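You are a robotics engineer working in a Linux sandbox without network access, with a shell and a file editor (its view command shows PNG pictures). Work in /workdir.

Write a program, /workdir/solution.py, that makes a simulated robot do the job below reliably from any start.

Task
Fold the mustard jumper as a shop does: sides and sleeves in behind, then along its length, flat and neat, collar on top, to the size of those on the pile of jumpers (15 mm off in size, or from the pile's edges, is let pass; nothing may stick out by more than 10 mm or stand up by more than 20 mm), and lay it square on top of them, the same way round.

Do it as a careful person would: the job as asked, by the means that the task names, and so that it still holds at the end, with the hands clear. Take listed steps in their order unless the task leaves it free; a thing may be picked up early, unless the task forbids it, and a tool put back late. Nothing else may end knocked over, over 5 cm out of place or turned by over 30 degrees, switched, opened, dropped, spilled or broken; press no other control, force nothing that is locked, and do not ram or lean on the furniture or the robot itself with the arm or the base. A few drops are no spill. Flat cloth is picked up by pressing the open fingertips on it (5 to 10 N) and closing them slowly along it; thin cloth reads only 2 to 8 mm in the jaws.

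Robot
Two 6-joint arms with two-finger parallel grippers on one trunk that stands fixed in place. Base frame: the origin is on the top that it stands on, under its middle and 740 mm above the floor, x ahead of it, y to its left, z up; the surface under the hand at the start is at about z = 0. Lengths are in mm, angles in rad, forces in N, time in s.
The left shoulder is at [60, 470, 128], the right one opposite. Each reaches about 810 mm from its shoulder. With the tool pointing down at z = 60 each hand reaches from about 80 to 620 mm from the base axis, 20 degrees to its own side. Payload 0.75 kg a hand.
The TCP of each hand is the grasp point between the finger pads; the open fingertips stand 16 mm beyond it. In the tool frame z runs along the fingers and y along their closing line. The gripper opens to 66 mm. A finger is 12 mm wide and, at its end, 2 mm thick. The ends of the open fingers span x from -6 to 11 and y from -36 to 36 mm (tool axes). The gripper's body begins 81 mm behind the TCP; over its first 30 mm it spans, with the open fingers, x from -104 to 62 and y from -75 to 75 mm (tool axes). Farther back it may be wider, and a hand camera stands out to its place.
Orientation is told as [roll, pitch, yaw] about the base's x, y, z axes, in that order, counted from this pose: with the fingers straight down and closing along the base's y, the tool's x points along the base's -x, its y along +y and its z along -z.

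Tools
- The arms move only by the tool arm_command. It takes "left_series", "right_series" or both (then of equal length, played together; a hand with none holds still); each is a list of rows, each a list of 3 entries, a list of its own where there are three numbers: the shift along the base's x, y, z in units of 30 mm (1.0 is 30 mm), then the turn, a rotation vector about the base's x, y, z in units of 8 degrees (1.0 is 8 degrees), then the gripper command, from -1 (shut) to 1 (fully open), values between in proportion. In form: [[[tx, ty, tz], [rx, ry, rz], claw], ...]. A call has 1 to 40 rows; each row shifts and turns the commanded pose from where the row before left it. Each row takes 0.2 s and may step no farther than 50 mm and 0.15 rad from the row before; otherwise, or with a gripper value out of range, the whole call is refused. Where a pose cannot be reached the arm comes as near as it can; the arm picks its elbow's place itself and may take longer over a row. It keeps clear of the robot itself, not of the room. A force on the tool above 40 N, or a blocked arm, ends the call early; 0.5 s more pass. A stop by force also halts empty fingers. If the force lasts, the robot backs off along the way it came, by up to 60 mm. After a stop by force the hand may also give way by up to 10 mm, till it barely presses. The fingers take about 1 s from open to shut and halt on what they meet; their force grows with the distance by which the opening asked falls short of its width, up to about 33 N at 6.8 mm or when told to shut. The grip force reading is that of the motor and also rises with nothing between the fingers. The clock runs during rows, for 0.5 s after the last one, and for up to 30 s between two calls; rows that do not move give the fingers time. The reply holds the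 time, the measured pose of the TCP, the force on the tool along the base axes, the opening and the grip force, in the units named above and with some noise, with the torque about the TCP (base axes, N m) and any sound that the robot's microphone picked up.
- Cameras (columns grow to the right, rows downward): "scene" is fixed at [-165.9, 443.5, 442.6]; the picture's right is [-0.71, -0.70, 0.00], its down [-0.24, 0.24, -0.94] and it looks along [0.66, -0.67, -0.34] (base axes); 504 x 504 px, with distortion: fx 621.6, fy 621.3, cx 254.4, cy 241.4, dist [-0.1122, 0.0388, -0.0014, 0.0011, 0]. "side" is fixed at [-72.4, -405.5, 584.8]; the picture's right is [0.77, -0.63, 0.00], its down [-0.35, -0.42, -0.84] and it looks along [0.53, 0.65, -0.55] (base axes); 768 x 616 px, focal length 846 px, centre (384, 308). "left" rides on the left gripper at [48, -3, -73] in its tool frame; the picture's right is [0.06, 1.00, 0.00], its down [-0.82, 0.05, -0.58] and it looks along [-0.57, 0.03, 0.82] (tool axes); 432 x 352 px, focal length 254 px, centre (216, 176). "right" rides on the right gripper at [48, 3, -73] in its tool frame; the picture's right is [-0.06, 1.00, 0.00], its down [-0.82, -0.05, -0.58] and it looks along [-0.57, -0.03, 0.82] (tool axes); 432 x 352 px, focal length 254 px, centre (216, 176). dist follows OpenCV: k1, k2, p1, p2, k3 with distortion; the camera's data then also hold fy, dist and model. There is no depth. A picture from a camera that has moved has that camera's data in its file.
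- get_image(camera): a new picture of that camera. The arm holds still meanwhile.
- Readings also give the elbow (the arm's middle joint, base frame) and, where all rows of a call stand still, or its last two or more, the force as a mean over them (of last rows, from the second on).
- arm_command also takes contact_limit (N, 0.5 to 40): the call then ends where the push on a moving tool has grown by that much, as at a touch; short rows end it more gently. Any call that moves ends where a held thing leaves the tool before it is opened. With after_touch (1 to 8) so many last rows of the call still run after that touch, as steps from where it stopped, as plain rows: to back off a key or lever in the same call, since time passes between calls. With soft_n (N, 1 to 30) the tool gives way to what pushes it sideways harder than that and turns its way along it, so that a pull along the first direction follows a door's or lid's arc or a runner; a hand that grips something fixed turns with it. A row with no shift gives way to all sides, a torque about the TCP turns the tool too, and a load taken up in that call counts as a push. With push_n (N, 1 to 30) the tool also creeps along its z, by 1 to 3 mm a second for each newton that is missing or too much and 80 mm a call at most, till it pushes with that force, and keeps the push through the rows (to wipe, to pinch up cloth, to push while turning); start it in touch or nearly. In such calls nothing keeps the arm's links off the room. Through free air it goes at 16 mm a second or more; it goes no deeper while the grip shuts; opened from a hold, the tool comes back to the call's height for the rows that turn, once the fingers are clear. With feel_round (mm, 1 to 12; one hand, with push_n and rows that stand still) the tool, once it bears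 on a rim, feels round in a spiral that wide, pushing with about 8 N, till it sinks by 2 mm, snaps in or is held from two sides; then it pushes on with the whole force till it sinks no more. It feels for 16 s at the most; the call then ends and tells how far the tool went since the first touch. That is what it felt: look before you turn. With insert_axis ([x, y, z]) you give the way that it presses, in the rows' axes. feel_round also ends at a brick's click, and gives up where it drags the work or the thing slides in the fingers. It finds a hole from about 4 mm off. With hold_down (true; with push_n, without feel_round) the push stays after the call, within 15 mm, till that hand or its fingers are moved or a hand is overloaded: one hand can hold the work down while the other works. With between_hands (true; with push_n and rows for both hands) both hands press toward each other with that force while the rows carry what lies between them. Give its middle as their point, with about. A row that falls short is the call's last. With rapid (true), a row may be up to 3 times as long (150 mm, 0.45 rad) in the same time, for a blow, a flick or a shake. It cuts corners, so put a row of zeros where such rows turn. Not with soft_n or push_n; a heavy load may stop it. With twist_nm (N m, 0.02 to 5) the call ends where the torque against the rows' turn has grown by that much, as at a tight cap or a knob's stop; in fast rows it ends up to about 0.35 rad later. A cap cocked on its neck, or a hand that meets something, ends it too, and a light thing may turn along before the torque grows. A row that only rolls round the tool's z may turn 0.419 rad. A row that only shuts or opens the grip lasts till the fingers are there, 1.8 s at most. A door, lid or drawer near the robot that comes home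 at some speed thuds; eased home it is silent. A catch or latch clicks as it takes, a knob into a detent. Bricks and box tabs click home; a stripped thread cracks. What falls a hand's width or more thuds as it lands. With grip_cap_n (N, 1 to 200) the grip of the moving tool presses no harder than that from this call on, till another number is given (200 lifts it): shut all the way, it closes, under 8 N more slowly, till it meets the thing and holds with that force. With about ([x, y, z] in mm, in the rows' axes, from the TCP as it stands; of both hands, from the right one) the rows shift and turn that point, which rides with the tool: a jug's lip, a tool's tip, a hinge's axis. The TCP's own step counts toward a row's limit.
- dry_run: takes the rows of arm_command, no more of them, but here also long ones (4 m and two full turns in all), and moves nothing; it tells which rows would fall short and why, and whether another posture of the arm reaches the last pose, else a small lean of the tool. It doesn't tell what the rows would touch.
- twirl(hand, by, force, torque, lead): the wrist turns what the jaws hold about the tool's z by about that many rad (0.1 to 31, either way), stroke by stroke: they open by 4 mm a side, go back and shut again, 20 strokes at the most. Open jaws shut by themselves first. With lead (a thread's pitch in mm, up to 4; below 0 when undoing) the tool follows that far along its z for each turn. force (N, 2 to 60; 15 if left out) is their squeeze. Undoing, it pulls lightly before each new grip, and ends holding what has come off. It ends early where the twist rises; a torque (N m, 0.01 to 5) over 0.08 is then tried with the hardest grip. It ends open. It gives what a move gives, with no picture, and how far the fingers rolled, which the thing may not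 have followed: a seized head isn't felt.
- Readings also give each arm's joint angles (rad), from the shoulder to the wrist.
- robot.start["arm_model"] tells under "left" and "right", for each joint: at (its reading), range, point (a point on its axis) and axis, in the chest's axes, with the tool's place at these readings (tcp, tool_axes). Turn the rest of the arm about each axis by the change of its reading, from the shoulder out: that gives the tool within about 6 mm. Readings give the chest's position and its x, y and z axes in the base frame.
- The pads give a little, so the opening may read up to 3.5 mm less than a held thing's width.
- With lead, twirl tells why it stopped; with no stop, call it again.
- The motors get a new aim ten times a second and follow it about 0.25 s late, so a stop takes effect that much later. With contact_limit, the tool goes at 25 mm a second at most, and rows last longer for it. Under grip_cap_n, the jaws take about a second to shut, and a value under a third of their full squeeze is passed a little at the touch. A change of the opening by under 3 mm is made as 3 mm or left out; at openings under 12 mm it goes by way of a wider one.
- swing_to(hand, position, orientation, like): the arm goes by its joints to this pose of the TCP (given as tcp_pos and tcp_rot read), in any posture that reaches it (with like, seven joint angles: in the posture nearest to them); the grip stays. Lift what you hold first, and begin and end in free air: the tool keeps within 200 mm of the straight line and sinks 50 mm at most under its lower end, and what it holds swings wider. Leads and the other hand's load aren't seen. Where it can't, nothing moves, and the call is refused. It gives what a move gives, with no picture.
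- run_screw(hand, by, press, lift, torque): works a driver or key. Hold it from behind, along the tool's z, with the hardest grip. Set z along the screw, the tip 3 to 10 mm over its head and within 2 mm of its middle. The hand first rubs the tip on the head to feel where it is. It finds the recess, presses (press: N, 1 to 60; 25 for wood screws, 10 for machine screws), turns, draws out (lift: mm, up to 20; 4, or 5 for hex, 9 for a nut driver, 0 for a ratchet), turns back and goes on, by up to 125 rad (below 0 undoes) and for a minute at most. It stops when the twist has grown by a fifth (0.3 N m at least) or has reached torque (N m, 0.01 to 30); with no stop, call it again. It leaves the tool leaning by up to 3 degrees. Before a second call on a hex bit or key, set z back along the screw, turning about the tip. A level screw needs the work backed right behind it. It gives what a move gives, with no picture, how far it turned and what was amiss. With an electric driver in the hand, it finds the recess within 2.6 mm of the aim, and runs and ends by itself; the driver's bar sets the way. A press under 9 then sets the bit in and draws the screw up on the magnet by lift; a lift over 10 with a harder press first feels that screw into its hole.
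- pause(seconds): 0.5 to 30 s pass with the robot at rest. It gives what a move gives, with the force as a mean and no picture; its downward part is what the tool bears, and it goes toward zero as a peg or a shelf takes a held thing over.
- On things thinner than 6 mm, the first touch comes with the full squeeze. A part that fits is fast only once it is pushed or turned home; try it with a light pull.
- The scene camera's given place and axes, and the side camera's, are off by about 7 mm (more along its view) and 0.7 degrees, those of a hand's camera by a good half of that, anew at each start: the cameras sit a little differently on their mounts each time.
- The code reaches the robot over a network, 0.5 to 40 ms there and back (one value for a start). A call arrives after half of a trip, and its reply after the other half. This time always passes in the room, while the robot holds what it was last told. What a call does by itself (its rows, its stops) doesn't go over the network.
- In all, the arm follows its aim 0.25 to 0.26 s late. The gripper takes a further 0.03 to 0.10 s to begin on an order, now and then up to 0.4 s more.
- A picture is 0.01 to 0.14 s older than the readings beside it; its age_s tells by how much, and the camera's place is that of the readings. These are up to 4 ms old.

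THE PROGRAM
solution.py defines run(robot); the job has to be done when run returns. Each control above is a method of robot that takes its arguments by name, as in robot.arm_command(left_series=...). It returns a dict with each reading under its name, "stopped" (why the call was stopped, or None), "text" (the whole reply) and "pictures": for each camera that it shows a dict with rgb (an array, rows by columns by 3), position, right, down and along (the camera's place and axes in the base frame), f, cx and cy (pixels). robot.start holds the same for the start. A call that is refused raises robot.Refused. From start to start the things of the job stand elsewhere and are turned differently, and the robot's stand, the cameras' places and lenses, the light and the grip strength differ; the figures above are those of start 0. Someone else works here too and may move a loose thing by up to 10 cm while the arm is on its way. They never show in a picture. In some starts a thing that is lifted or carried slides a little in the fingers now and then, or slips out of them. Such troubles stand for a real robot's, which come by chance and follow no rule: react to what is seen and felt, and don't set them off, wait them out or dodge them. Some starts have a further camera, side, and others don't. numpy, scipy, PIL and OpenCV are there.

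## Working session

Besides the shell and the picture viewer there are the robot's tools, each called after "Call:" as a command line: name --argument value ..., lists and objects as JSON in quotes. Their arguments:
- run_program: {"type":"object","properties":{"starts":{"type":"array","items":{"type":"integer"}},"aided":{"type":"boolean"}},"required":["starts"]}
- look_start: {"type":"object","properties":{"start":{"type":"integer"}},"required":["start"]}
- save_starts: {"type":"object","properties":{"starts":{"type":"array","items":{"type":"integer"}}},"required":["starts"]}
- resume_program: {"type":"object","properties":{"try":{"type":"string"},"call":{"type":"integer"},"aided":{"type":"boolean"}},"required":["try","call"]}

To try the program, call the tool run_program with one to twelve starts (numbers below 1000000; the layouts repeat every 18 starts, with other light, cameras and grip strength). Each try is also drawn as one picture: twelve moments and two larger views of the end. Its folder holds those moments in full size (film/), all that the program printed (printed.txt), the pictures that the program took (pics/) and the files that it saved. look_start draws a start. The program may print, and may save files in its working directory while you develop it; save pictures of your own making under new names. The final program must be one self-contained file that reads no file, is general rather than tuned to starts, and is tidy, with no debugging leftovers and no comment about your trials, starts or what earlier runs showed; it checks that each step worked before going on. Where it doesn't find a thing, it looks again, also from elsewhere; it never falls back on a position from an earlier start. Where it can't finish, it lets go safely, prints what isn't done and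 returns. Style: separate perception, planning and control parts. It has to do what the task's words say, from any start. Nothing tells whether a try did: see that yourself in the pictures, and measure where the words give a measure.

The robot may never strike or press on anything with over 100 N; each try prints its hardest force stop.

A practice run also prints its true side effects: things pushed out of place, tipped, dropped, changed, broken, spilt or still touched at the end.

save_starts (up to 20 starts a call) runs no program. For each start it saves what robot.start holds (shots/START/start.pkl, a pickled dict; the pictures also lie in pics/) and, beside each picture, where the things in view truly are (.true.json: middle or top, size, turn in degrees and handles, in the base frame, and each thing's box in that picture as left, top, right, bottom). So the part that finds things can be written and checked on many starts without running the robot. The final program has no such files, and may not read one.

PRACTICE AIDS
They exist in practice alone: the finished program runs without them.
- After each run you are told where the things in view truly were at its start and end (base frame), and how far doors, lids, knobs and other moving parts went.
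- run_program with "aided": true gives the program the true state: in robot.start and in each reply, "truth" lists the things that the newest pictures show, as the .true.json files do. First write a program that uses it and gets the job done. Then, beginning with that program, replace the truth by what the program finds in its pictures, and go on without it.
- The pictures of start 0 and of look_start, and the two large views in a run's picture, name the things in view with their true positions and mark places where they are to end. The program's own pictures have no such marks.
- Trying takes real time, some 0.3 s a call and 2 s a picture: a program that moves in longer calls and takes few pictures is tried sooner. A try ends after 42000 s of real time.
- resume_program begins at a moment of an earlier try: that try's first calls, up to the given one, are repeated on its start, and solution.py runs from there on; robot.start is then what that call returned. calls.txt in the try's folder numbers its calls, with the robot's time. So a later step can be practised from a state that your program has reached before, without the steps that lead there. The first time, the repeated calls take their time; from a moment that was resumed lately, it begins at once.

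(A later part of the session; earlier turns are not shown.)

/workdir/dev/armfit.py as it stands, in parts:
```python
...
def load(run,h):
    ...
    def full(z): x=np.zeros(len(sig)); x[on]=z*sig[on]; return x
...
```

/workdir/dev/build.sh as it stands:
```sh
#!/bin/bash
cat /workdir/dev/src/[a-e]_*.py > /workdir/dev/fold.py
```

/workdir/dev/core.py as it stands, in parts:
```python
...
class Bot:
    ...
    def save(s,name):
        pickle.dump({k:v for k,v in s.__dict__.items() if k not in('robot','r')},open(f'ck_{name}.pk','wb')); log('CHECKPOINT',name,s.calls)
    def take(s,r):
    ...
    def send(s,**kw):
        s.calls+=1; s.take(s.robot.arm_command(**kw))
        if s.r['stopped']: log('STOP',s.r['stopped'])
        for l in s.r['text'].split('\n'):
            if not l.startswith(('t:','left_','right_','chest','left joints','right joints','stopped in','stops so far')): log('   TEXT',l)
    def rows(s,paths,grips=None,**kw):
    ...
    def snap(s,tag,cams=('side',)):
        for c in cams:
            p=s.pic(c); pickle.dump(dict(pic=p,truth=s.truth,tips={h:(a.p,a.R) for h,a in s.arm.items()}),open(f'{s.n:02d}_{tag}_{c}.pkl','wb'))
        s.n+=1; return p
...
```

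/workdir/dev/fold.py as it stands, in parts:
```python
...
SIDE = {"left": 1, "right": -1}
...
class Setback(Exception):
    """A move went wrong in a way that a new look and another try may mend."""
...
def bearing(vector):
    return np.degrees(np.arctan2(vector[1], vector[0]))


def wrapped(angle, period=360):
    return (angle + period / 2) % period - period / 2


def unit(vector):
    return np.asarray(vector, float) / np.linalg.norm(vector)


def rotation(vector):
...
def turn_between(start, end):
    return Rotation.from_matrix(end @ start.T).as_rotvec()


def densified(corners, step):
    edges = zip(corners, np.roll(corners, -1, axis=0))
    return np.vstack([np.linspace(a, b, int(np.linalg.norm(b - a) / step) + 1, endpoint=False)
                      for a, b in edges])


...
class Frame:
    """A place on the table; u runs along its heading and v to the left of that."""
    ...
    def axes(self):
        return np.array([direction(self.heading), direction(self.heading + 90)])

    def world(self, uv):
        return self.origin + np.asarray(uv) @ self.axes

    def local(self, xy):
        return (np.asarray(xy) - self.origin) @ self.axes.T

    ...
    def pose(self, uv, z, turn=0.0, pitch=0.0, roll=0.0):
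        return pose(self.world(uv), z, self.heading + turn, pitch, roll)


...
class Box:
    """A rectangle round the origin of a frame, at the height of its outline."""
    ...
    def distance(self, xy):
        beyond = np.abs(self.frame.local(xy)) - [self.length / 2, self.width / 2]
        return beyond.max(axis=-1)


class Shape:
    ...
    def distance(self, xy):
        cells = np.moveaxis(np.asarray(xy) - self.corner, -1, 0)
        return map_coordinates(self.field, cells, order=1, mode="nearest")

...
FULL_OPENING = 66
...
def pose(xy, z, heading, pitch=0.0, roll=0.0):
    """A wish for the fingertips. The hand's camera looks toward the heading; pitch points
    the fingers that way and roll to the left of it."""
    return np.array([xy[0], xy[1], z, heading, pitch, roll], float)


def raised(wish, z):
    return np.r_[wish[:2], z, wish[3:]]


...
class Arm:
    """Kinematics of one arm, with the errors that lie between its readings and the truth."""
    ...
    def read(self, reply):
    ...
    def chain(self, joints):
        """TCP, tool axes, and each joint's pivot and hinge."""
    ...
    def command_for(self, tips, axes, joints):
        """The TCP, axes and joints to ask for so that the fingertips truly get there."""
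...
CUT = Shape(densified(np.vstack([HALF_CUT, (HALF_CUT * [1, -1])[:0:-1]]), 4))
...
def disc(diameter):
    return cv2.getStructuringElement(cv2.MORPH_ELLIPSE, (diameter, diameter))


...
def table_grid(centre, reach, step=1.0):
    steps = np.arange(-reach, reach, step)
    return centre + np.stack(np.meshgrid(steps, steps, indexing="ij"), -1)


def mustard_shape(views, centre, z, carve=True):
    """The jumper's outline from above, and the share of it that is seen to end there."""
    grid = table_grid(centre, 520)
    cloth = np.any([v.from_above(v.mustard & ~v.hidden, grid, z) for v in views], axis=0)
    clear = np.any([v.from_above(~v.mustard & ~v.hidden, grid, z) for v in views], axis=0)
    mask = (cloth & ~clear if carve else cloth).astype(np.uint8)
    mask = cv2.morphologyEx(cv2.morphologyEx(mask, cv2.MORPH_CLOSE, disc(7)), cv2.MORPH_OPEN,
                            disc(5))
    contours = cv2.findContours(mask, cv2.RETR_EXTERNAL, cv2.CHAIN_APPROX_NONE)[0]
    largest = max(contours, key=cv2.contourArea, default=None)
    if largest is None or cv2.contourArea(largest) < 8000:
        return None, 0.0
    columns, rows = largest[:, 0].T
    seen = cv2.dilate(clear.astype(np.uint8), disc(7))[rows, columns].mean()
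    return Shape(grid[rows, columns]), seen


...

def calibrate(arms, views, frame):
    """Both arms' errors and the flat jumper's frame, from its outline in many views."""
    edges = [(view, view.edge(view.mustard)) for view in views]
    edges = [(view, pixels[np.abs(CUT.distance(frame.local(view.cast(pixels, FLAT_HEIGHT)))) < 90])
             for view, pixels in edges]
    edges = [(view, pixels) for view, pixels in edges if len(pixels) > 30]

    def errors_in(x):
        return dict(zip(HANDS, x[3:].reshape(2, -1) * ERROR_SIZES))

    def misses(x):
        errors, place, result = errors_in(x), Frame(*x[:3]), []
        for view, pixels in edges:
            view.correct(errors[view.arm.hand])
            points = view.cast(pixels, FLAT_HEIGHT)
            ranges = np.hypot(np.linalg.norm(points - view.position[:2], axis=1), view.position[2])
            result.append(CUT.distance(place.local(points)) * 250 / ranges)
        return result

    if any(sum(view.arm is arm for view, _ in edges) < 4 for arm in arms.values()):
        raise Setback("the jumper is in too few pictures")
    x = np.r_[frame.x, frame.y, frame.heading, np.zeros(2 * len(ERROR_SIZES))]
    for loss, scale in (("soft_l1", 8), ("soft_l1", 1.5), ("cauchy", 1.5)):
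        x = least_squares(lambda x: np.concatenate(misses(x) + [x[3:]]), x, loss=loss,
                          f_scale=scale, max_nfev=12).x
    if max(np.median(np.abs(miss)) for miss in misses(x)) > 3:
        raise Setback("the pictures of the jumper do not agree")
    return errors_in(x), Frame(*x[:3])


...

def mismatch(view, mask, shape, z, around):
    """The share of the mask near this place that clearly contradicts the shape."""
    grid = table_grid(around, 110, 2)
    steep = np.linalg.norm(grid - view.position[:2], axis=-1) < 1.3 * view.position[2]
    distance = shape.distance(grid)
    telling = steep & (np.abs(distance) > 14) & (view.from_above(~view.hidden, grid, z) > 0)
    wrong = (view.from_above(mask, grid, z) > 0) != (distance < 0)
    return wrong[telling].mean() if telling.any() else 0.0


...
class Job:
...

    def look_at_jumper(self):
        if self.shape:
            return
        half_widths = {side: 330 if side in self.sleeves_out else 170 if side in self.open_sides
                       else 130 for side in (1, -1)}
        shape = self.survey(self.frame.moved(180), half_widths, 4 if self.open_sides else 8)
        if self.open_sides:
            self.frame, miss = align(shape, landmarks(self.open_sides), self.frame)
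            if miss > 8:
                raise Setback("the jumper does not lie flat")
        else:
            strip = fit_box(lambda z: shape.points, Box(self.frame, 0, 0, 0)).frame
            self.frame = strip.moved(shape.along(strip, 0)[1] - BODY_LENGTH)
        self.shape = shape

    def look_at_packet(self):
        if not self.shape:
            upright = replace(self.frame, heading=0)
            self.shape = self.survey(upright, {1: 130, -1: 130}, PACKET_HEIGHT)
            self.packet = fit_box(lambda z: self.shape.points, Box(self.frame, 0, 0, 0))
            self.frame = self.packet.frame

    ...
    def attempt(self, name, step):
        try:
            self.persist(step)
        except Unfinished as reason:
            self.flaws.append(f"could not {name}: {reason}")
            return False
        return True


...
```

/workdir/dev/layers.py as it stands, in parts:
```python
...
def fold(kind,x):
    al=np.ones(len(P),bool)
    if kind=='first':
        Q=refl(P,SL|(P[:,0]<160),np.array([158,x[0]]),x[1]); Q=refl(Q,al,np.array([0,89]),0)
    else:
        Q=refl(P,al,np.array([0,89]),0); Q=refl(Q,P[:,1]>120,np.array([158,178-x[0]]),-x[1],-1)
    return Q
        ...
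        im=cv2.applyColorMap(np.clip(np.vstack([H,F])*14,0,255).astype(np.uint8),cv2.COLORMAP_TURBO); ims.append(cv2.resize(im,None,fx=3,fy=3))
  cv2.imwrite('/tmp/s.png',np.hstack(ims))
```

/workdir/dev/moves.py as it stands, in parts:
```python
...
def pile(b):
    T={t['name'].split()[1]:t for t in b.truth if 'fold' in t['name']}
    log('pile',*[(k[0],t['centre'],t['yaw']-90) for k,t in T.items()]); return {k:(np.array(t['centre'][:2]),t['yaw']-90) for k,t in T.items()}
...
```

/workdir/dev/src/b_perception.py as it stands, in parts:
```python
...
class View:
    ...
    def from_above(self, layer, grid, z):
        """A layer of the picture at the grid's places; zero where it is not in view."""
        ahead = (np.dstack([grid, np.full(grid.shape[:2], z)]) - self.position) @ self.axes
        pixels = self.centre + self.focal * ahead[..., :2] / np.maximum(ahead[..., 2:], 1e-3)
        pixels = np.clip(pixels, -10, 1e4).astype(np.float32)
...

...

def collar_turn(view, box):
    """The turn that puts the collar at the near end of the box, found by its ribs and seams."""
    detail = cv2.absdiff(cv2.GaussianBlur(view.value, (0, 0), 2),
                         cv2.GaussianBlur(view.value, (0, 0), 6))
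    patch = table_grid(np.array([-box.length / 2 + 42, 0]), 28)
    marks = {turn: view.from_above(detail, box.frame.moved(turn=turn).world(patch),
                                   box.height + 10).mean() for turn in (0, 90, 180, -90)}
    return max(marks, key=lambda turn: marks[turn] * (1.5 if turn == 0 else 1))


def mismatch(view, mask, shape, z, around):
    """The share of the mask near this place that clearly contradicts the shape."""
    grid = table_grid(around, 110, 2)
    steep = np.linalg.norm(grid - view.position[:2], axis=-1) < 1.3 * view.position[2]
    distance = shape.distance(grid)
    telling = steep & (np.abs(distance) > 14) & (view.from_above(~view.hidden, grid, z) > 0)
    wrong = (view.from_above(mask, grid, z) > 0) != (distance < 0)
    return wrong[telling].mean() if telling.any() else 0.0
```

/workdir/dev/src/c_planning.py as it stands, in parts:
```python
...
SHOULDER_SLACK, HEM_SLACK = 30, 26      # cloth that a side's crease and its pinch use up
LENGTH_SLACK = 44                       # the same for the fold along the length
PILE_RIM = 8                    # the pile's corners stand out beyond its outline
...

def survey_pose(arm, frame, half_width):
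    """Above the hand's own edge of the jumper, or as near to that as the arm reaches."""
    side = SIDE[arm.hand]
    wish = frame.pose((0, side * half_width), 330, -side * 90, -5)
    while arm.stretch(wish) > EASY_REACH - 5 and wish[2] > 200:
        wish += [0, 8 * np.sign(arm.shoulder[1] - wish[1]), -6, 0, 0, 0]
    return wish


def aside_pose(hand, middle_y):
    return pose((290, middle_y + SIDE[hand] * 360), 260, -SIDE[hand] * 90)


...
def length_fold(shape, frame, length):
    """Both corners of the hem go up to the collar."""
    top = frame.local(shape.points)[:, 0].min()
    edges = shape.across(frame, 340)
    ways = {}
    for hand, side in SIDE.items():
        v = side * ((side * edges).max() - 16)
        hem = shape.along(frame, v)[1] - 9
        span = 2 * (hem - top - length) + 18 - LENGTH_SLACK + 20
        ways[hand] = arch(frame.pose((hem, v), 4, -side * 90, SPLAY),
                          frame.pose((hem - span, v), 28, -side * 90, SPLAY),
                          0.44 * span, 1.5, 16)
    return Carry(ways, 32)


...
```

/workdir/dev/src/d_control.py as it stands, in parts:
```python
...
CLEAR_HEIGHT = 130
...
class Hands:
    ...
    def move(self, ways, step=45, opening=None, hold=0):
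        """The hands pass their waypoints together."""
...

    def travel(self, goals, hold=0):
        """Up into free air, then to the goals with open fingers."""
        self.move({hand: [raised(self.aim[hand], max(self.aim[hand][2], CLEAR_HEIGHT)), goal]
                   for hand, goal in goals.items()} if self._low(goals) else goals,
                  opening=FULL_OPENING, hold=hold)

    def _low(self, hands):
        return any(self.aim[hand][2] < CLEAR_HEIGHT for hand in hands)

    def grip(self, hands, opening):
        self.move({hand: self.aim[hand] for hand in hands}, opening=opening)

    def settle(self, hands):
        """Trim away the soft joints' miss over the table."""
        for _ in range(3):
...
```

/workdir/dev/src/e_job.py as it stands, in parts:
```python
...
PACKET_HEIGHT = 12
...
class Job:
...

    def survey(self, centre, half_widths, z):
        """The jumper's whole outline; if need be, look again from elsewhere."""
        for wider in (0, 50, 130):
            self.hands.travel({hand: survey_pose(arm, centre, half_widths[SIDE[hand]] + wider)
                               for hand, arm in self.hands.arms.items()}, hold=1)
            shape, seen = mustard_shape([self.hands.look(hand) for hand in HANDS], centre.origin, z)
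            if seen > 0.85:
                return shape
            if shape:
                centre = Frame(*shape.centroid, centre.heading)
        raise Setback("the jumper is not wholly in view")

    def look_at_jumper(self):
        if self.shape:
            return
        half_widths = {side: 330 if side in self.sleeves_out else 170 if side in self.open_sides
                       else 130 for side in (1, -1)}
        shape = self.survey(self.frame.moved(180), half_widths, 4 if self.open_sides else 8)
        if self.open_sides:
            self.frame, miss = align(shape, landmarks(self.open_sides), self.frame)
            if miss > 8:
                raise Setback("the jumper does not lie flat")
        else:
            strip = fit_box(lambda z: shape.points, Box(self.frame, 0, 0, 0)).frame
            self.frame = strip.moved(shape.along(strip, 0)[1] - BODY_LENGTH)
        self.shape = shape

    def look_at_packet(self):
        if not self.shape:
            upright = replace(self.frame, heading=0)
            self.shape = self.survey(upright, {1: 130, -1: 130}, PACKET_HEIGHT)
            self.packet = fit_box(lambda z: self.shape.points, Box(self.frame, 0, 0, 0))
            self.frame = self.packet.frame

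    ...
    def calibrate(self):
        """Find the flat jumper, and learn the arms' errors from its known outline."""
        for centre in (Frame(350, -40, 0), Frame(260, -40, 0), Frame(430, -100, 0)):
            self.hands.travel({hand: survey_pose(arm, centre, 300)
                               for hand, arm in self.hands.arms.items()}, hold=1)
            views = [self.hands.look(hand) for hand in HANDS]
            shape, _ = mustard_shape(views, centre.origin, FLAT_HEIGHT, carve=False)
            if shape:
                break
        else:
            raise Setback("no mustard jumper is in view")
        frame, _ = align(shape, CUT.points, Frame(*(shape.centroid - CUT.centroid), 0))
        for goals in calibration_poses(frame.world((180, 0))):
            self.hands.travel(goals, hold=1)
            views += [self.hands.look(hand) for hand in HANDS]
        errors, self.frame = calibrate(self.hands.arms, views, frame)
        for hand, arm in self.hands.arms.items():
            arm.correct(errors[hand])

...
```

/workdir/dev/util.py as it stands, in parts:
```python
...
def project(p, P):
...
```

```bash
cd /workdir/dev
python3 - <<'E'
s=open('src/c_planning.py').read()
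s=s.replace("span = 2 * (hem - top - length) + 18 - LENGTH_SLACK + 20","span = 2 * (hem - top - length) - LENGTH_SLACK").replace("LENGTH_SLACK = 44 ","LENGTH_SLACK = 36 ")
open('src/c_planning.py','w').write(s)
E
./build.sh
cat > wrap.py <<'E'
"""Development wrapper: logging, snapshots and checkpoints round fold.Job."""
import os,sys,time,pickle,traceback,shutil,numpy as np
import fold as F
np.set_printoptions(linewidth=220,suppress=True,precision=1)
S=dict(n=0,calls=0,t=0,truth=None,snap=True,step='')
def log(*a): print(*a,file=S['log'],flush=True)
def fr(f): return f'({f.x:.0f},{f.y:.0f},{f.heading:.1f})'
def bx(b): return f'{fr(b.frame)} {b.length:.0f}x{b.width:.0f} h{b.height:.0f}'
class Proxy:
    def __init__(s,robot): s.r=robot; s.start=robot.start; s.Refused=robot.Refused
    def arm_command(s,**k):
        S['calls']+=1; r=s.r.arm_command(**k); S['t']=r['t']
        for l in r['text'].split('\n'):
            if l and not l.startswith(('t:','left_','right_','chest','left joints','right joints','stopped in','stops so far','truth')): log('   TEXT',l[:200])
        return r
    def get_image(s,camera):
        S['calls']+=1; r=s.r.get_image(camera=camera); S['truth']=r.get('truth'); S['pic']=r['pictures'][camera]; return r
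def dump(tag,**d):
    if S['snap']: pickle.dump(dict(d,truth=S['truth']),open(f"{S['n']:03d}_{tag}.pkl",'wb')); S['n']+=1
def snap(robot,tag,cams=('side',)):
    if not S['snap']: return
    for c in cams:
        if c not in S['cams']: c='scene'
        robot.get_image(camera=c); dump(f'{tag}_{c}',pic=S['pic'])
def truth():
    o=[]
    for t in S['truth'] or []:
        if 'must' in t['name']: o.append(f"M neck{np.int_(t['neck']).tolist()} c{np.int_(t['centre']).tolist()} top{t['top_z']:.0f}")
        elif 'folded' in t['name']: o.append(f"{t['name'][7]}({t['centre'][0]:.0f},{t['centre'][1]:.0f},{t['yaw']-90:.0f})")
    return ' T:'+' '.join(o) if o else ''
def after(obj,name,fn):
    old=getattr(obj,name)
    def new(*a,**k):
        r=old(*a,**k); fn(r,*a,**k); return r
    setattr(obj,name,new)
def state(H,hs): return ' '.join(f"|{h[0]} {np.int_(a.tips).tolist()} e{np.round(a.tips-H.aim[h][:3]).astype(int).tolist()} F{a.support:.0f} g{a.gap:.1f}" for h in hs for a in [H.arms[h]])
def patch():
    if S.get('patched'): return
    S['patched']=1
    def looked(v,H,hand):
        p=dict(S['pic']); p.update(position=v.position,right=v.axes[:,0],down=v.axes[:,1],along=v.axes[:,2]); S['last']=S.get('last',[])[-1:]+[p]
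        dump(f"{S['step']}_{hand}",pic=p,raw=S['pic'],arm=pickle.dumps(v.arm))
    after(F.Hands,'look',looked)
    after(F.Hands,'press',lambda r,H,g,*a:log('  press',state(H,g)))
    after(F.Hands,'holding',lambda r,H,hs:log('  hold',state(H,hs)))
    after(F.Hands,'shove',lambda r,H,h,w:log('  shoved',w[1].round().tolist(),w[-2].round().tolist()))
    def moved(r,H,ways,step=45,**k):
        if step in(16,18): log('   slid',state(H,ways))
        if step==25 and S['step'] in S.get('snaplaid',()) and H.opening[next(iter(ways))]==0: snap(H.robot,S['step']+'_laid')
    after(F.Hands,'move',moved)
    after(F,'mismatch',lambda r,*a:log(f'  mismatch {r:.3f}') if r>.01 else 0)
    after(F,'calibrate',lambda r,*a:log('  cal',fr(r[1]),*[f"{np.degrees(e[:9])} {e[9:12]}" for e in r[0].values()],truth()))
    after(F,'mustard_shape',lambda r,*a,**k:(log(f'  seen {r[1]:.2f}') if r[1]<.95 else 0))
    after(F,'align',lambda r,*a:log(f'  align {fr(r[0])} miss {r[1]:.1f}',truth()))
    after(F,'top_box',lambda r,*a:log('  top',r and bx(r),truth()))
    after(F.Job,'survey',lambda r,J,c,hw,z:dump(f"{S['step']}_map",pics=S['last'],shape=r.points,z=z))
    def spans(J,us,vs,f):
        def t(fn,x):
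            try: return np.round(fn(f,x)).astype(int).tolist()
            except F.Setback: return [0,0]
        log('  across',*[t(J.shape.across,u) for u in us],'along',*[t(J.shape.along,v) for v in vs])
    def lj(r,J):
        if J.shape is not S.get('shape') and len(J.open_sides)<2: log('  frame',fr(J.frame),truth() if not J.open_sides else ''); spans(J,(45,80,130,200,280,345),(-50,0,50),J.frame)
        S['shape']=J.shape
    after(F.Job,'look_at_jumper',lj)
    def lp(r,J):
        if J.shape is not S.get('shape'): log('  packet',bx(J.packet),truth()); spans(J,(-65,0,60),(-70,-48,0,48,70),J.frame)
        S['shape']=J.shape
    after(F.Job,'look_at_packet',lp)
    old=F.Setback.__init__
    def init(s,*a): old(s,*a); log('  SETBACK',*a)
    F.Setback.__init__=init
def variant(): return int(os.getcwd().split('start')[-1].split('_')[0])
NAMES='cal pile sleeveL sleeveR side1 side2 length turn fetch lay square return clear'.split()
def run(robot,ck=None,until=None,snaps=True,hook=None):
    S['log']=open('log.txt','a'); S['snap']=snaps; patch(); T=time.time(); P=Proxy(robot); S['calls']=0
    if snaps: shutil.copy(F.__file__,'fold_copy.txt')
    if ck:
        J,keep=pickle.load(open(ck,'rb')); S.update(keep); J.hands.robot=P; first=NAMES.index(ck.split('ck_')[-1][:-3])
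    else: J=F.Job(P); first=0; S['cams']=list(robot.start['pictures'])
    steps=J.steps()+[('return',J.return_pile),('clear',J.clear_hands)]
    try:
        for name,(text,step) in list(zip(NAMES,steps))[first:]:
            if name==until: break
            if J.flaws and J.flaws[-1].startswith('could not') and name not in('return','clear') or name=='return' and not J.home: continue
            S['step']=name; log(f"== {name} call {S['calls']} t {S['t']:.0f} real {time.time()-T:.0f}")
            if snaps:
                J.hands.robot=None; pickle.dump((J,{k:S[k] for k in('n','calls','cams')}),open(f'ck_{name}.pk','wb')); J.hands.robot=P
            if hook: hook(J,name)
            J.attempt(text,step)
            if name not in('cal','pile','fetch'): snap(P,name+'_end')
        if until and snaps:
            log(f"== {until} call {S['calls']}"); J.hands.robot=None; pickle.dump((J,{k:S[k] for k in('n','calls','cams')}),open(f'ck_{until}.pk','wb')); J.hands.robot=P
    except Exception: log(traceback.format_exc())
    log('END',J.flaws,f"t {S['t']:.0f} real {time.time()-T:.0f}",truth())
    return J
E
cat > mock.py <<'E'
import sys,os,pickle,numpy as np,cv2
sys.path.insert(0,'/workdir/dev')
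import fold as F, wrap
from scipy.spatial.distance import cdist
from scipy.spatial.transform import Rotation as Rot
LAY=pickle.load(open('/workdir/dev/layouts.pk','rb'))
BODY=np.array([(x,y,z) for x in(-30,15,62) for y in(-75,-37,0,37,75) for z in(-81,-111)]+[(x,y,z) for x in(-104,-70) for y in(-20,20) for z in(-81,-111,-150)]+[(60,0,-73)]+[(0,y*k,z) for k in(1,-1) for y,z in((36,16),(50,-20),(65,-55))],float)
class Refused(Exception): pass
class Mock:
    Refused=Refused
    def __init__(s,n):
        s.start=pickle.load(open(f'/workdir/shots/{n}/start.pkl','rb')); L=LAY[n]; s.arm={h:F.Arm(s.start,h) for h in F.HANDS}
        s.q={h:a.joints for h,a in s.arm.items()}; s.cmd={h:(a.read_tcp,a.read_axes) for h,a in s.arm.items()}; s.pose=dict(s.cmd); s.gap=dict.fromkeys(F.HANDS,66.); s.F=dict.fromkeys(F.HANDS,0.); s.t=0
        g=F.table_grid(np.array([180,0.]),400,3).reshape(-1,2); s.P=F.Frame(*L['neck'],L['yaw']).world(g[F.CUT.distance(g)<-1.5]); s.z=2
        p=L['pile'].get('blue') or L['pile'].get('green') or ([400,560],-10); s.pile=F.Frame(*p[0],p[1]); s.home=s.pile; s.pick={}; s.worst={}
    def note(s,k,v,*info):
        k=(wrap.S['step'],k)
        if v>s.worst.get(k,(0,))[0]: s.worst[k]=(round(v),*info)
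    def tips(s,h): return s.pose[h][0]+s.pose[h][1]@F.FINGERTIPS
    def surface(s,p):
        on=np.abs(s.pile.local(p[:2])).max()<80; c=np.linalg.norm(s.P-p[:2],axis=1).min()<20
        return 77*on+(3 if not on else 20)*c
    def arm_command(s,**k):
        n=len(next(iter(k.values()))); assert n<=40; s.t+=.2*n+.5
        for i in range(n):
            old={h:s.tips(h) for h in F.HANDS}; oldR={h:s.pose[h][1] for h in F.HANDS}; pts={}; opened=[]
            for h,a in s.arm.items():
                if h+'_series' in k:
                    d,w,g=k[h+'_series'][i]; d=np.array(d)*30; w=np.radians(8)*np.array(w); assert np.linalg.norm(d)<=50 and np.linalg.norm(w)<=.15 and -1<=g<=1
                    s.cmd[h]=t,R=s.cmd[h][0]+d,F.rotation(w)@s.cmd[h][1]; p=t+R@F.FINGERTIPS; z=s.surface(p); s.F[h]=max(0,z-p[2])*1.5; p[2]=max(z,p[2])
                    t2,R2,q=a.command_for(p,R,s.q[h]); s.note('jump',np.abs(q-s.q[h]).max()*100-45,h,p.round()); s.q[h]=q; s.pose[h]=t2,R2
                    s.note('reach',np.linalg.norm(t2+R2@F.FINGERTIPS-p)+200*np.linalg.norm(F.turn_between(R,R2))-2,h,p.round(),q.round(1))
                    if p[2]<30: s.note('tilt',np.degrees(np.arccos(-R[2,2]))-45,h,p.round())
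                    if g<-.99 and h not in s.pick and s.surface(p)>0 and s.F[h]>0: s.pick[h]=p[:2]
                    s.gap[h]=max((g+1)*33,4*(h in s.pick))
                    if g>-.9 and h in s.pick: opened.append(h)
                t,R,P,A=a.chain(s.q[h]); B=t+BODY@R.T; C=np.vstack([np.linspace(P[2],P[4],8),np.linspace(P[4],t-R[:,2]*110,4)]); pts[h]=np.vstack([B,C]),np.r_[np.zeros(len(B)),[32]*len(C)]
                s.note('table',8-B[:-6,2].min(),h,t.round()); Q,r=pts[h]
                s.note('pole',(62+r-np.hypot(Q[:,0],Q[:,1])).max(),h,t.round())
                top=77+45*(s.z>50); L=np.abs(s.pile.local(B[:-6,:2])).max(1); s.note('pile',np.minimum(100-L,top+8-B[:-6,2]).max(),h,t.round())
            s.note('clash',25-(cdist(pts['left'][0],pts['right'][0])-pts['left'][1][:,None]-pts['right'][1]).min(),s.tips('left').round(),s.tips('right').round())
            if opened:
                A=np.array([s.pick.pop(h) for h in opened]); B=np.array([s.tips(h) for h in opened]); Z=B[:,2].mean(); B=B[:,:2]
                if Z>70:
                    fa=F.Frame(*A.mean(0),F.bearing(A[0]-A[1])-90); fb=F.Frame(*B.mean(0),F.bearing(B[0]-B[1])-90); s.P=fb.world(fa.local(s.P)*[-1,1]+[14,0]); s.z=92
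                else:
                    d=F.unit((A-B).sum(0)); M=(A+B)/2; nn=d if len(A)==1 else F.unit((M[0]-M[1])[::-1]*[1,-1]); nn=nn*np.sign(nn@d); m=M.mean(0)-nn*(14 if len(A)>1 else 7); e=(s.P-m)@nn
                    s.P=s.P-2*np.maximum(e,0)[:,None]*nn
            on=[h for h in F.HANDS if s.F[h]>1 and s.gap[h]>60]
            if len(on)==2:
                fa=F.Frame(*(old['left']+old['right'])[:2]/2,F.bearing(old['left']-old['right'])); a,b=s.tips('left'),s.tips('right'); s.P=F.Frame(*(a+b)[:2]/2,F.bearing(a-b)).world(fa.local(s.P))
            p=s.tips('left'); dy=F.wrapped(F.bearing(s.pose['left'][1][:,1])-F.bearing(oldR['left'][:,1])); new=None
            if on==['left'] and p[2]>70: new=F.Frame(*(s.pile.origin+(p-old['left'])[:2]),s.pile.heading+dy)
            elif p[2]<25 and np.abs(s.pile.local(p[:2])).max()<105:
                l=s.pile.local(old['left'][:2]); l=l*min(1,106/np.abs(l).max()); f=F.Frame(*p[:2],s.pile.heading+dy); new=f.moved(*-l)
            if new:
                if s.z>50: s.P=new.world(s.pile.local(s.P))
                s.pile=new; c=new.world([[92,92],[92,-92],[-92,92],[-92,-92]]); s.note('plate',115-np.linalg.norm(F.densified(c[[0,1,3,2]],10)-[60,470],axis=1).min())
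        r=dict(stopped=None,text='',t=s.t)
        for h in F.HANDS:
            q=np.zeros(7); q[F.MOVING_JOINTS]=s.q[h]
            r.update({h+'_tcp_pos':s.pose[h][0],h+'_tcp_rot':Rot.from_matrix(s.pose[h][1]@F.FINGERS_DOWN).as_euler('xyz'),h+'_joint angles':q,h+'_finger_gap':s.gap[h],h+'_force':[0,0,s.F[h]]})
        return r
    def get_image(s,camera):
        t,R=s.pose[camera]; k=F.SIDE[camera]; A=R@Rot.from_matrix(np.array([[.06*k,1,0],[-.82,.05*k,-.58],[-.57,.03*k,.82]]).T).as_matrix(); c=t+R@[48,-3*k,-73]
        u,v=np.meshgrid(np.arange(432)+.5-216,np.arange(352)+.5-176); D=np.dstack([u/254,v/254,u*0+1])@A.T
        at=lambda z:c[:2]+D[...,:2]*(c[2]-z)/np.maximum(-D[...,2:],1e-3)
        im=np.full((352,432,3),(170,125,118),np.uint8); X=at(0); im[(X[...,0]<660)&(np.abs(X[...,1])<750)]=210
        M=np.zeros((1200,2000),np.uint8); I=np.round(s.P+[200,1000]).astype(int); M[I[:,0],I[:,1]]=1; M=cv2.erode(cv2.dilate(M,F.disc(7)),F.disc(3)); X=(at(s.z)+[200,1000]).astype(np.float32)
        cloth=cv2.remap(M,X[...,1],X[...,0],0)>0; im[cloth]=(200,160,40)
        im[F.Box(s.pile,175,168,0).distance(at(64))<0]=(40,70,125)
        if s.z>50: im[cloth]=(200,160,40)
        cv2.fillPoly(im,[np.array([(126,126),(0,157),(0,351),(45,351),(128,151)]),np.array([(296,137),(292,162),(350,351),(431,351),(431,187)])],(8,8,8))
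        return dict(pictures={camera:dict(rgb=im,position=c,right=A[:,0],down=A[:,1],along=A[:,2],f=254.,cx=216.,cy=176.)})
if __name__=='__main__':
    for n in map(int,sys.argv[1:]):
        os.makedirs(f'/tmp/mock/start{n}',exist_ok=True); os.chdir(f'/tmp/mock/start{n}'); open('log.txt','w'); m=Mock(n); J=wrap.run(m,snaps=False)
        L=open('log.txt').read()
        print(n,LAY[n]['neck'],wrap.fr(m.home),'->',wrap.fr(m.pile),L.strip().split('\n')[-1],'calls',wrap.S['calls'],'drags',L.count('slid')-0,*{l.strip() for l in L.split('\n') if 'SETBACK' in l and 'outline is not' not in l or 'Error' in l})
        for k,v in m.worst.items(): print('    ',*k,*v)
E
time python3 mock.py 0; cat /tmp/mock/start0/log.txt | cut -c1-200
```

```text
0 [184.0, 0.0] (400,560,-10.0) -> (400,560,-10.0) END ["could not measure the pile: the pile's collar does not face the robot"] t 69 real 8 calls 46 drags 0 SETBACK the pile's collar does not face the robot
== cal call 0 t 0 real 0
  align (184,0,-0.0) miss 0.7 
  cal (183,1,0.0) [-0.   0.3 -0.8 -0.   0.3 -0.   0.   0.1 -0.3] [ 1.8  0.5 -2.5] [ 0.1  0.4 -0.2 -0.   0.3 -0.   0.  -0.1 -0.1] [ 1.4 -0.3 -2.2] 
== pile call 21 t 18 real 6
  top (400,560,-9.8) 177x170 h60 
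  top (399,560,-10.1) 176x169 h64 
  SETBACK the pile's collar does not face the robot
  top (400,560,-9.8) 177x170 h60 
  top (399,560,-10.1) 176x169 h64 
  SETBACK the pile's collar does not face the robot
  top (400,560,-9.8) 177x170 h60 
  top (399,560,-10.1) 176x169 h64 
  SETBACK the pile's collar does not face the robot
  top (400,560,-9.8) 177x170 h60 
  top (399,560,-10.1) 176x169 h64 
  SETBACK the pile's collar does not face the robot
== clear call 45 t 64 real 7
END ["could not measure the pile: the pile's collar does not face the robot"] t 69 real 8 
real	0m8.332s
user	0m9.557s
sys	0m0.315s
```

```bash
cd /workdir/dev
python3 - <<'E'
s=open('src/b_perception.py').read()
a=s.index('def collar_turn'); b=s.index('def mismatch')
s=s[:a]+'''def collar_turn(view, box):
    """The turn that puts the collar at the near end of the box, found by its ribs and seams."""
    detail = cv2.absdiff(cv2.GaussianBlur(view.value, (0, 0), 2),
                         cv2.GaussianBlur(view.value, (0, 0), 6))
    detail[cv2.dilate(view.hidden.astype(np.uint8), disc(25)) > 0] = 0
    patch = table_grid(np.array([-box.length / 2 + 45, 0]), 28)
    marks = {turn: view.from_above(detail, box.frame.moved(turn=turn).world(patch),
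                                   box.height + 10).mean() for turn in (0, 90, 180, -90)}
    return max(marks, key=lambda turn: marks[turn] * (1.5 if turn == 0 else 1))


'''+s[b:]
open('src/b_perception.py','w').write(s)
s=open('mock.py').read()
s=s.replace("        if s.z>50: im[cloth]","        im[np.abs(np.linalg.norm(s.pile.local(at(74))-[-90,0],axis=-1)-45)<3]=(30,50,90)\n        if s.z>50: im[cloth]").replace("[-90,0],axis=-1)-45)<3]","[-50,0],axis=-1)-25)<3]")
open('mock.py','w').write(s)
E
./build.sh; time python3 mock.py 0; cat /tmp/mock/start0/log.txt | grep -v slid | cut -c1-200 | tail -n +5
```

```text
0 [184.0, 0.0] (400,560,-10.0) -> (400,560,-10.0) END ['could not fold the first side: the jumper does not lie flat'] t 93 real 11 calls 91 drags 1 SETBACK the jumper does not lie flat
  top (400,560,-9.8) 177x170 h60 
  top (399,560,-10.1) 176x169 h64 
== sleeveL call 27 t 27 real 6
  align (183,0,-0.0) miss 0.8 
  press |l [441, 362, 2] e[0, 0, 7] F10 g30.0
  hold |l [441, 362, 2] e[0, 0, 7] F10 g4.0
  hold |l [298, -52, 9] e[0, 0, 0] F0 g4.0
  align (183,-0,-0.0) miss 1.0 
== sleeveR call 46 t 53 real 8
  press |r [442, -361, 2] e[0, 0, 6] F9 g30.0
  hold |r [442, -361, 2] e[0, 0, 6] F9 g4.0
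  hold |r [300, 53, 9] e[0, 0, 0] F0 g4.0
  seen 0.94
  align (183,0,0.1) miss 2.4 
== side1 call 62 t 74 real 9
  press |l [248, 65, 2] e[0, 0, 5] F8 g66.0 |r [248, -64, 2] e[0, 0, 5] F7 g66.0
  seen 0.82
  seen 0.91
  align (153,-101,9.5) miss 8.5 
  SETBACK the jumper does not lie flat
  seen 0.86
  align (140,-2,0.3) miss 11.9 
  SETBACK the jumper does not lie flat
  seen 0.82
  seen 0.90
  align (154,-102,9.8) miss 8.1 
  SETBACK the jumper does not lie flat
  seen 0.85
  align (140,-3,0.1) miss 11.2 
  SETBACK the jumper does not lie flat
== clear call 90 t 91 real 11
END ['could not fold the first side: the jumper does not lie flat'] t 93 real 11 
real	0m11.681s
user	0m13.159s
sys	0m0.332s
```

```bash
cd /workdir/dev
cat > sheet.py <<'E'
"""sheet.py RUNS PATTERNS COLS WIDTH -> /tmp/s.png"""
import sys,glob,pickle,cv2,numpy as np,os
from util import project
runs=[]
for r in sys.argv[1].split(','): runs+=sorted(glob.glob(r if r[0]=='/' else f'/workdir/runs/{r}'+('' if 'start' in r else '_*')),key=lambda x:int(x.split('start')[-1]))
pat=sys.argv[2]; cols=int(sys.argv[3]); W=int(sys.argv[4])//cols; H=int(W*float(os.environ.get('A',.85))); ims=[]
def top(pics,lo,hi,z):
    X,Y=np.meshgrid(np.arange(hi[0],lo[0],-1.),np.arange(hi[1],lo[1],-1.),indexing='ij'); col=np.zeros(X.shape+(3,),np.uint8); best=np.full(X.shape,1e9)
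    for p in pics:
        uv=np.nan_to_num(project(p,np.stack([X,Y,X*0+z],-1)),nan=-10).astype(np.float32)-.5; c=cv2.remap(p['rgb'],uv[...,0],uv[...,1],cv2.INTER_CUBIC)
        d=np.hypot(X-p['position'][0],Y-p['position'][1])+1000*(cv2.dilate((c.max(2)<45).astype(np.uint8),np.ones((9,9)))>0); k=d<best; best[k]=d[k]; col[k]=c[k]
    col[((X.round()%50==0)&(Y.round()%6==0))|((Y.round()%50==0)&(X.round()%6==0))]=0
    return col
for run in runs:
  fs=[]
  for p in pat.split(','):
    p,_,k=p.partition('@'); g=sorted(glob.glob(f'{run}/*_{p}.pkl')); fs+=g if not k else g[int(k):][:1] or [None]
  for f in fs:
    if f is None: ims.append(np.zeros((H,W,3),np.uint8)); continue
    d=pickle.load(open(f,'rb'))
    if 'pics' in d:
        C=d['shape']; lo,hi=C.min(0)-20,C.max(0)+20; im=top(d['pics'],lo,hi,d['z']); I=(hi-C[::4]).astype(int); im[I[:,0],I[:,1]]=(0,0,255)
    else:
        im=d['pic']['rgb']
        if not os.environ.get('FULL'):
            h=cv2.cvtColor(im,cv2.COLOR_RGB2HSV); m=((h[...,0]>16)&(h[...,0]<32)&(h[...,1]>150)&(h[...,2]>70)).astype(np.uint8)
            n,l,st,_=cv2.connectedComponentsWithStats(m); k=[i for i in range(1,n) if st[i,4]>.25*st[1:,4].max()]
            if k: x,y,w,hh=cv2.boundingRect(np.isin(l,k).astype(np.uint8)); im=im[max(0,y-25):y+hh+30,max(0,x-25):x+w+25]
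    k=min(W/im.shape[1],H/im.shape[0]); im=cv2.resize(im,None,fx=k,fy=k,interpolation=cv2.INTER_AREA if k<1 else cv2.INTER_CUBIC)
    c=np.zeros((H,W,3),np.uint8); c[:im.shape[0],:im.shape[1]]=im[:H,:W]
    cv2.putText(c,run.split('start')[-1]+' '+os.path.basename(f)[:-4],(2,H-4),0,.42,(255,0,255),1); ims.append(c)
while len(ims)%cols: ims.append(np.zeros((H,W,3),np.uint8))
cv2.imwrite('/tmp/s.png',np.vstack([np.hstack(ims[i:i+cols]) for i in range(0,len(ims),cols)])[:,:,::-1])
E
sed -i "s/J=wrap.run(m,snaps=False)/J=wrap.run(m,snaps=bool(os.environ.get('SNAP')))/; s/    def get_image(s,camera):/    def get_image(s,camera):\n        if camera not in F.HANDS: return dict(pictures={camera:dict(rgb=np.zeros((9,9,3),np.uint8))})/" mock.py
SNAP=1 python3 mock.py 0 >/dev/null; FULL=1 python3 sheet.py /tmp/mock/start0 'sleeveR_map@0,side1_map@0,side1_left@1,side1_right@1' 4 1200
```

```text
(no output)
```

View /tmp/s.png

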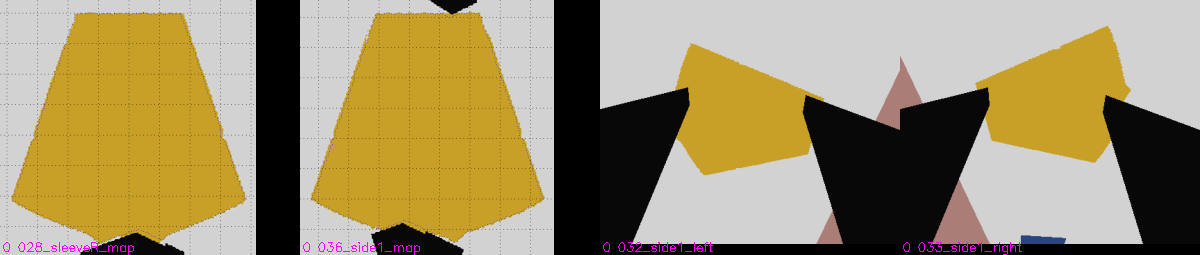

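```bash
cd /workdir/dev
python3 - <<'E'
s=open('src/c_planning.py').read()
s=s.replace('''    """Above the hand's own edge of the jumper, or as near to that as the arm reaches."""
    side = SIDE[arm.hand]
    wish = frame.pose((0, side * half_width), 330, -side * 90, -5)
''','''    """Above the hand's own edge of the jumper, or as near to that as the arm reaches. The hands
    are staggered, so that each sees past its fingers to one end."""
    side = SIDE[arm.hand]
    stagger = 0.17 * half_width * side * (1 if frame.y > 0 else -1)
    wish = frame.pose((stagger, side * half_width), 330, -side * 90, -5)
''')
open('src/c_planning.py','w').write(s)
s=open('mock.py').read()
s=s.replace("s.z=2\n","s.z=2; g=g[F.CUT.distance(g)<-1.5]; s.sl=np.abs(g[:,1])>156\n").replace("e=(s.P-m)@nn\n","e=(s.P-m)@nn*(s.sl if len(A)==1 else 1)\n")
open('mock.py','w').write(s)
E
./build.sh; time python3 mock.py 0; cat /tmp/mock/start0/log.txt | grep -v 'slid\|hold' | cut -c1-200 | tail -n +14
```

```text
0 [184.0, 0.0] (400,560,-10.0) -> (398,562,-10.3) END [] t 279 real 20 calls 239 drags 15
     side1 clash 17 [393. 125. 177.] [266.  -3. 180.]
     side2 clash 11 [241.  60. 175.] [423. -66. 172.]
     turn jump 1 right [ 268. -128.    3.]
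     return pile 11 left [345. 242.  15.]
== side1 call 62 t 74 real 10
  press |l [248, 65, 2] e[0, 0, 5] F7 g66.0 |r [247, -64, 2] e[0, 0, 5] F7 g66.0
  seen 0.89
  align (140,-29,-0.1) miss 1.3 
  press |r [206, 149, 1] e[0, 0, 8] F12 g30.0 |l [465, 97, 1] e[0, 0, 7] F11 g30.0
  seen 0.86
  align (140,-29,0.2) miss 1.0 
  frame (140,-29,0.2) 
  across [-174, 87] [-186, 84] [-166, 83] [-152, 83] [-147, 83] [-136, 81] along [-10, 365] [13, 368] [29, 368]
== side2 call 90 t 102 real 12
  mismatch 0.032
  press |l [420, 14, 1] e[0, 0, 4] F6 g66.0 |r [230, 13, 1] e[0, 0, 7] F11 g66.0
  seen 0.80
  seen 0.92
  align (140,31,-0.3) miss 0.8 
  frame (140,31,-0.3) 
  across [-173, 85] [-186, 85] [-169, 83] [-153, 83] [-147, 81] [-135, 82] along [-1, 368] [13, 367] [-12, 367]
  press |l [206, -151, 1] e[0, 0, 8] F12 g30.0 |r [464, -98, 1] e[0, 0, 7] F11 g30.0
  seen 0.76
  seen 0.86
  frame (139,30,-0.2) 
  across [-80, 81] [-81, 81] [-80, 81] [-79, 80] [-80, 80] [-79, 78] along [39, 368] [33, 367] [17, 367]
== length call 124 t 132 real 14
  press |l [495, 91, 1] e[0, 0, 8] F12 g32.0 |r [496, -34, 1] e[0, 0, 8] F13 g32.0
  packet (239,29,-180.0) 193x156 h0 
  across [-78, 78] [-78, 79] [-79, 80] along [-98, 91] [-98, 104] [-97, 96] [-97, 104] [-97, 91]
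== turn call 139 t 149 real 15
  press |l [276, 73, 2] e[0, 0, 7] F10 g66.0 |r [201, -15, 2] e[0, 0, 5] F7 g66.0
  packet (294,-59,-100.7) 185x163 h0 
  across [-81, 82] [-82, 83] [-82, 82] along [-93, 89] [-93, 103] [-93, 91] [-93, 103] [-94, 86]
  press |l [332, -14, 1] e[0, 0, 6] F9 g66.0 |r [256, -102, 2] e[0, 0, 6] F9 g66.0
  packet (295,-147,-19.4) 191x154 h0 
  across [-78, 77] [-78, 78] [-78, 78] along [-95, 87] [-95, 102] [-95, 93] [-96, 102] [-96, 93]
== fetch call 174 t 184 real 16
  top (399,560,-10.0) 176x169 h64 
  press |l [398, 560, 76] e[0, 0, 11] F17 g66.0
  top (337,166,-9.1) 176x169 h64 
== lay call 190 t 205 real 17
  top (337,166,-9.1) 176x169 h64 
  packet (295,-147,-19.4) 191x154 h0 
  across [-78, 77] [-78, 77] [-78, 78] along [-95, 87] [-95, 100] [-95, 93] [-96, 102] [-95, 93]
  press |l [236, -65, 1] e[0, 0, 6] F9 g46.0 |r [198, -173, 2] e[0, 0, 6] F8 g46.0
== square call 211 t 233 real 18
  top (334,163,-8.6) 200x171 h93 
== return call 216 t 243 real 19
  top (335,163,-8.7) 199x171 h92 
  press |l [314, 31, -1] e[0, 0, 6] F9 g66.0
  shoved [319.0, 59.0, 6.0, -99.0, -32.0, 0.0] [381.0, 457.0, 6.0, -100.0, -32.0, 0.0]
  top (396,558,-9.9) 200x171 h92 
== clear call 238 t 274 real 19
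END [] t 279 real 20 
real	0m19.997s
user	0m21.504s
sys	0m0.401s
```

```bash
cd /workdir/dev
python3 - <<'E'
s=open('src/c_planning.py').read()
s=s.replace("def survey_pose(arm, frame, half_width):","def survey_pose(arm, frame, half_width, stagger):").replace('''    stagger = 0.17 * half_width * side * (1 if frame.y > 0 else -1)
    wish = frame.pose((stagger, side * half_width), 330, -side * 90, -5)
''','''    ahead = stagger * side * (1 if frame.y > 0 else -1)
    wish = frame.pose((ahead, side * half_width), 330, -side * 90, -2)
''')
s=s.replace('''def aside_pose(''','''def uncrossed(wishes):
    """The same poses, with each hand drawn out to its own side of the other."""
    if len(wishes) < 2:
        return wishes
    gap = wishes["left"][1] - wishes["right"][1]
    outward = max(0, 110 - gap / 2) if gap < 90 else 0
    return {hand: wish + [0, SIDE[hand] * outward, 0, 0, 0, 0] for hand, wish in wishes.items()}


def aside_pose(''')
open('src/c_planning.py','w').write(s)
s=open('src/d_control.py').read()
a=s.index("    def travel("); b=s.index("    def grip(")
s=s[:a]+'''    def travel(self, goals, hold=0):
        """Up into free air, clear of each other, and to the goals with open fingers."""
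        def free(wishes):
            return {hand: raised(wish, max(wish[2], CLEAR_HEIGHT)) for hand, wish in wishes.items()}

        here = {hand: self.aim[hand] for hand in goals}
        stops = [here]
        for stop in (free(here), uncrossed(free(here)), uncrossed(free(goals)), free(goals), goals):
            if any(np.any(stop[hand] != stops[-1][hand]) for hand in goals):
                stops.append(stop)
        self.move({hand: [stop[hand] for stop in stops[1:] or stops] for hand in goals},
                  opening=FULL_OPENING, hold=hold)

'''+s[b:]
open('src/d_control.py','w').write(s)
s=open('src/e_job.py').read()
s=s.replace('''    def survey(self, centre, half_widths, z):''','''    def survey(self, centre, half_widths, stagger, z):''').replace('''            self.hands.travel({hand: survey_pose(arm, centre, half_widths[SIDE[hand]] + wider)
                               for hand, arm in self.hands.arms.items()}, hold=1)
''','''            self.hands.travel({hand: survey_pose(arm, centre, half_widths[SIDE[hand]] + wider,
                                                 stagger)
                               for hand, arm in self.hands.arms.items()}, hold=1)
''').replace("half_widths, 4 if","half_widths, 70, 4 if").replace("{1: 130, -1: 130}, PACKET_HEIGHT","{1: 130, -1: 130}, 25, PACKET_HEIGHT").replace("survey_pose(arm, centre, 300)","survey_pose(arm, centre, 310, 60)").replace("seen > 0.85","seen > 0.9")
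open('src/e_job.py','w').write(s)
s=open('wrap.py').read()
s=s.replace("lambda r,J,c,hw,z:dump","lambda r,J,c,hw,st,z:dump")
open('wrap.py','w').write(s)
s=open('mock.py').read()
s=s.replace("s.note('pile',np.minimum(100-L","s.note('pile',np.minimum(100-15*(wrap.S['step']=='return')-L").replace("*100-45","*100-55").replace("L.count('slid')-0","L.count('g66.0 |')//2,'reseen',len([l for l in L.split('\\n') if 'seen 0' in l and float(l.split()[1])<=.9])")
open('mock.py','w').write(s)
E
./build.sh; export OMP_NUM_THREADS=1; (python3 mock.py 1 2 4 5 6 7 8 9 > /tmp/m1 &  python3 mock.py 3 10 11 12 13 14 16 17 > /tmp/m2; wait); cat /tmp/m1 /tmp/m2 | cut -c1-220
```

```text
1 [184.0, 0.0] (392,544,18.0) -> (391,540,17.7) END [] t 268 real 19 calls 231 drags 4 reseen 0
2 [94.0, -67.0] (400,560,-10.0) -> (402,560,-10.9) END [] t 287 real 19 calls 233 drags 4 reseen 0
4 [201.0, 13.0] (428,580,-27.0) -> (430,578,-28.0) END [] t 277 real 19 calls 234 drags 4 reseen 0
5 [234.0, -150.0] (425,427,10.0) -> (425,425,10.2) END [] t 267 real 19 calls 224 drags 4 reseen 0
     sleeveL tilt 1 left [ 349. -195.   20.]
6 [184.0, -50.0] (336,478,21.0) -> (335,478,21.3) END [] t 324 real 20 calls 267 drags 4 reseen 0 SETBACK the top of the pile is not in view
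     return pile 43 left [198. 422.  16.]
7 [223.0, -63.0] (449,564,17.0) -> (448,557,17.4) END [] t 272 real 19 calls 230 drags 4 reseen 0
8 [123.0, -82.0] (333,529,-9.0) -> (333,530,-10.3) END [] t 279 real 19 calls 236 drags 4 reseen 0 SETBACK the top of the pile is not in view
     return pile 6 left [343.  64.  16.]
9 [134.0, 0.0] (299,556,7.0) -> (297,558,6.0) END [] t 260 real 18 calls 221 drags 2 reseen 0 SETBACK the top of the pile is not in view
     return pile 6 left [347.  64.  16.]
3 [184.0, 0.0] (469,526,-1.0) -> (470,525,-1.0) END [] t 272 real 19 calls 231 drags 4 reseen 0
10 [194.0, -36.0] (329,533,-16.0) -> (329,533,-15.8) END [] t 283 real 21 calls 236 drags 4 reseen 0 SETBACK the top of the pile is not in view
     return pile 4 left [340.  63.  16.]
11 [219.0, -6.0] (433,571,17.0) -> (433,564,17.5) END [] t 272 real 19 calls 230 drags 4 reseen 0
12 [84.0, 50.0] (301,605,20.0) -> (301,604,18.1) END [] t 284 real 20 calls 236 drags 4 reseen 1
     cal pole 2 right [ 130. -100.  185.]
13 [159.0, -93.0] (373,550,17.0) -> (372,548,16.6) END [] t 279 real 18 calls 231 drags 4 reseen 0
14 [162.0, -136.0] (394,413,5.0) -> (395,414,5.2) END [] t 266 real 18 calls 225 drags 4 reseen 0
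16 [258.0, 7.0] (456,601,-24.0) -> (459,600,-23.5) END [] t 276 real 18 calls 231 drags 4 reseen 0
17 [209.0, -1.0] (400,560,-10.0) -> (400,562,-10.8) END [] t 286 real 20 calls 231 drags 4 reseen 0
```

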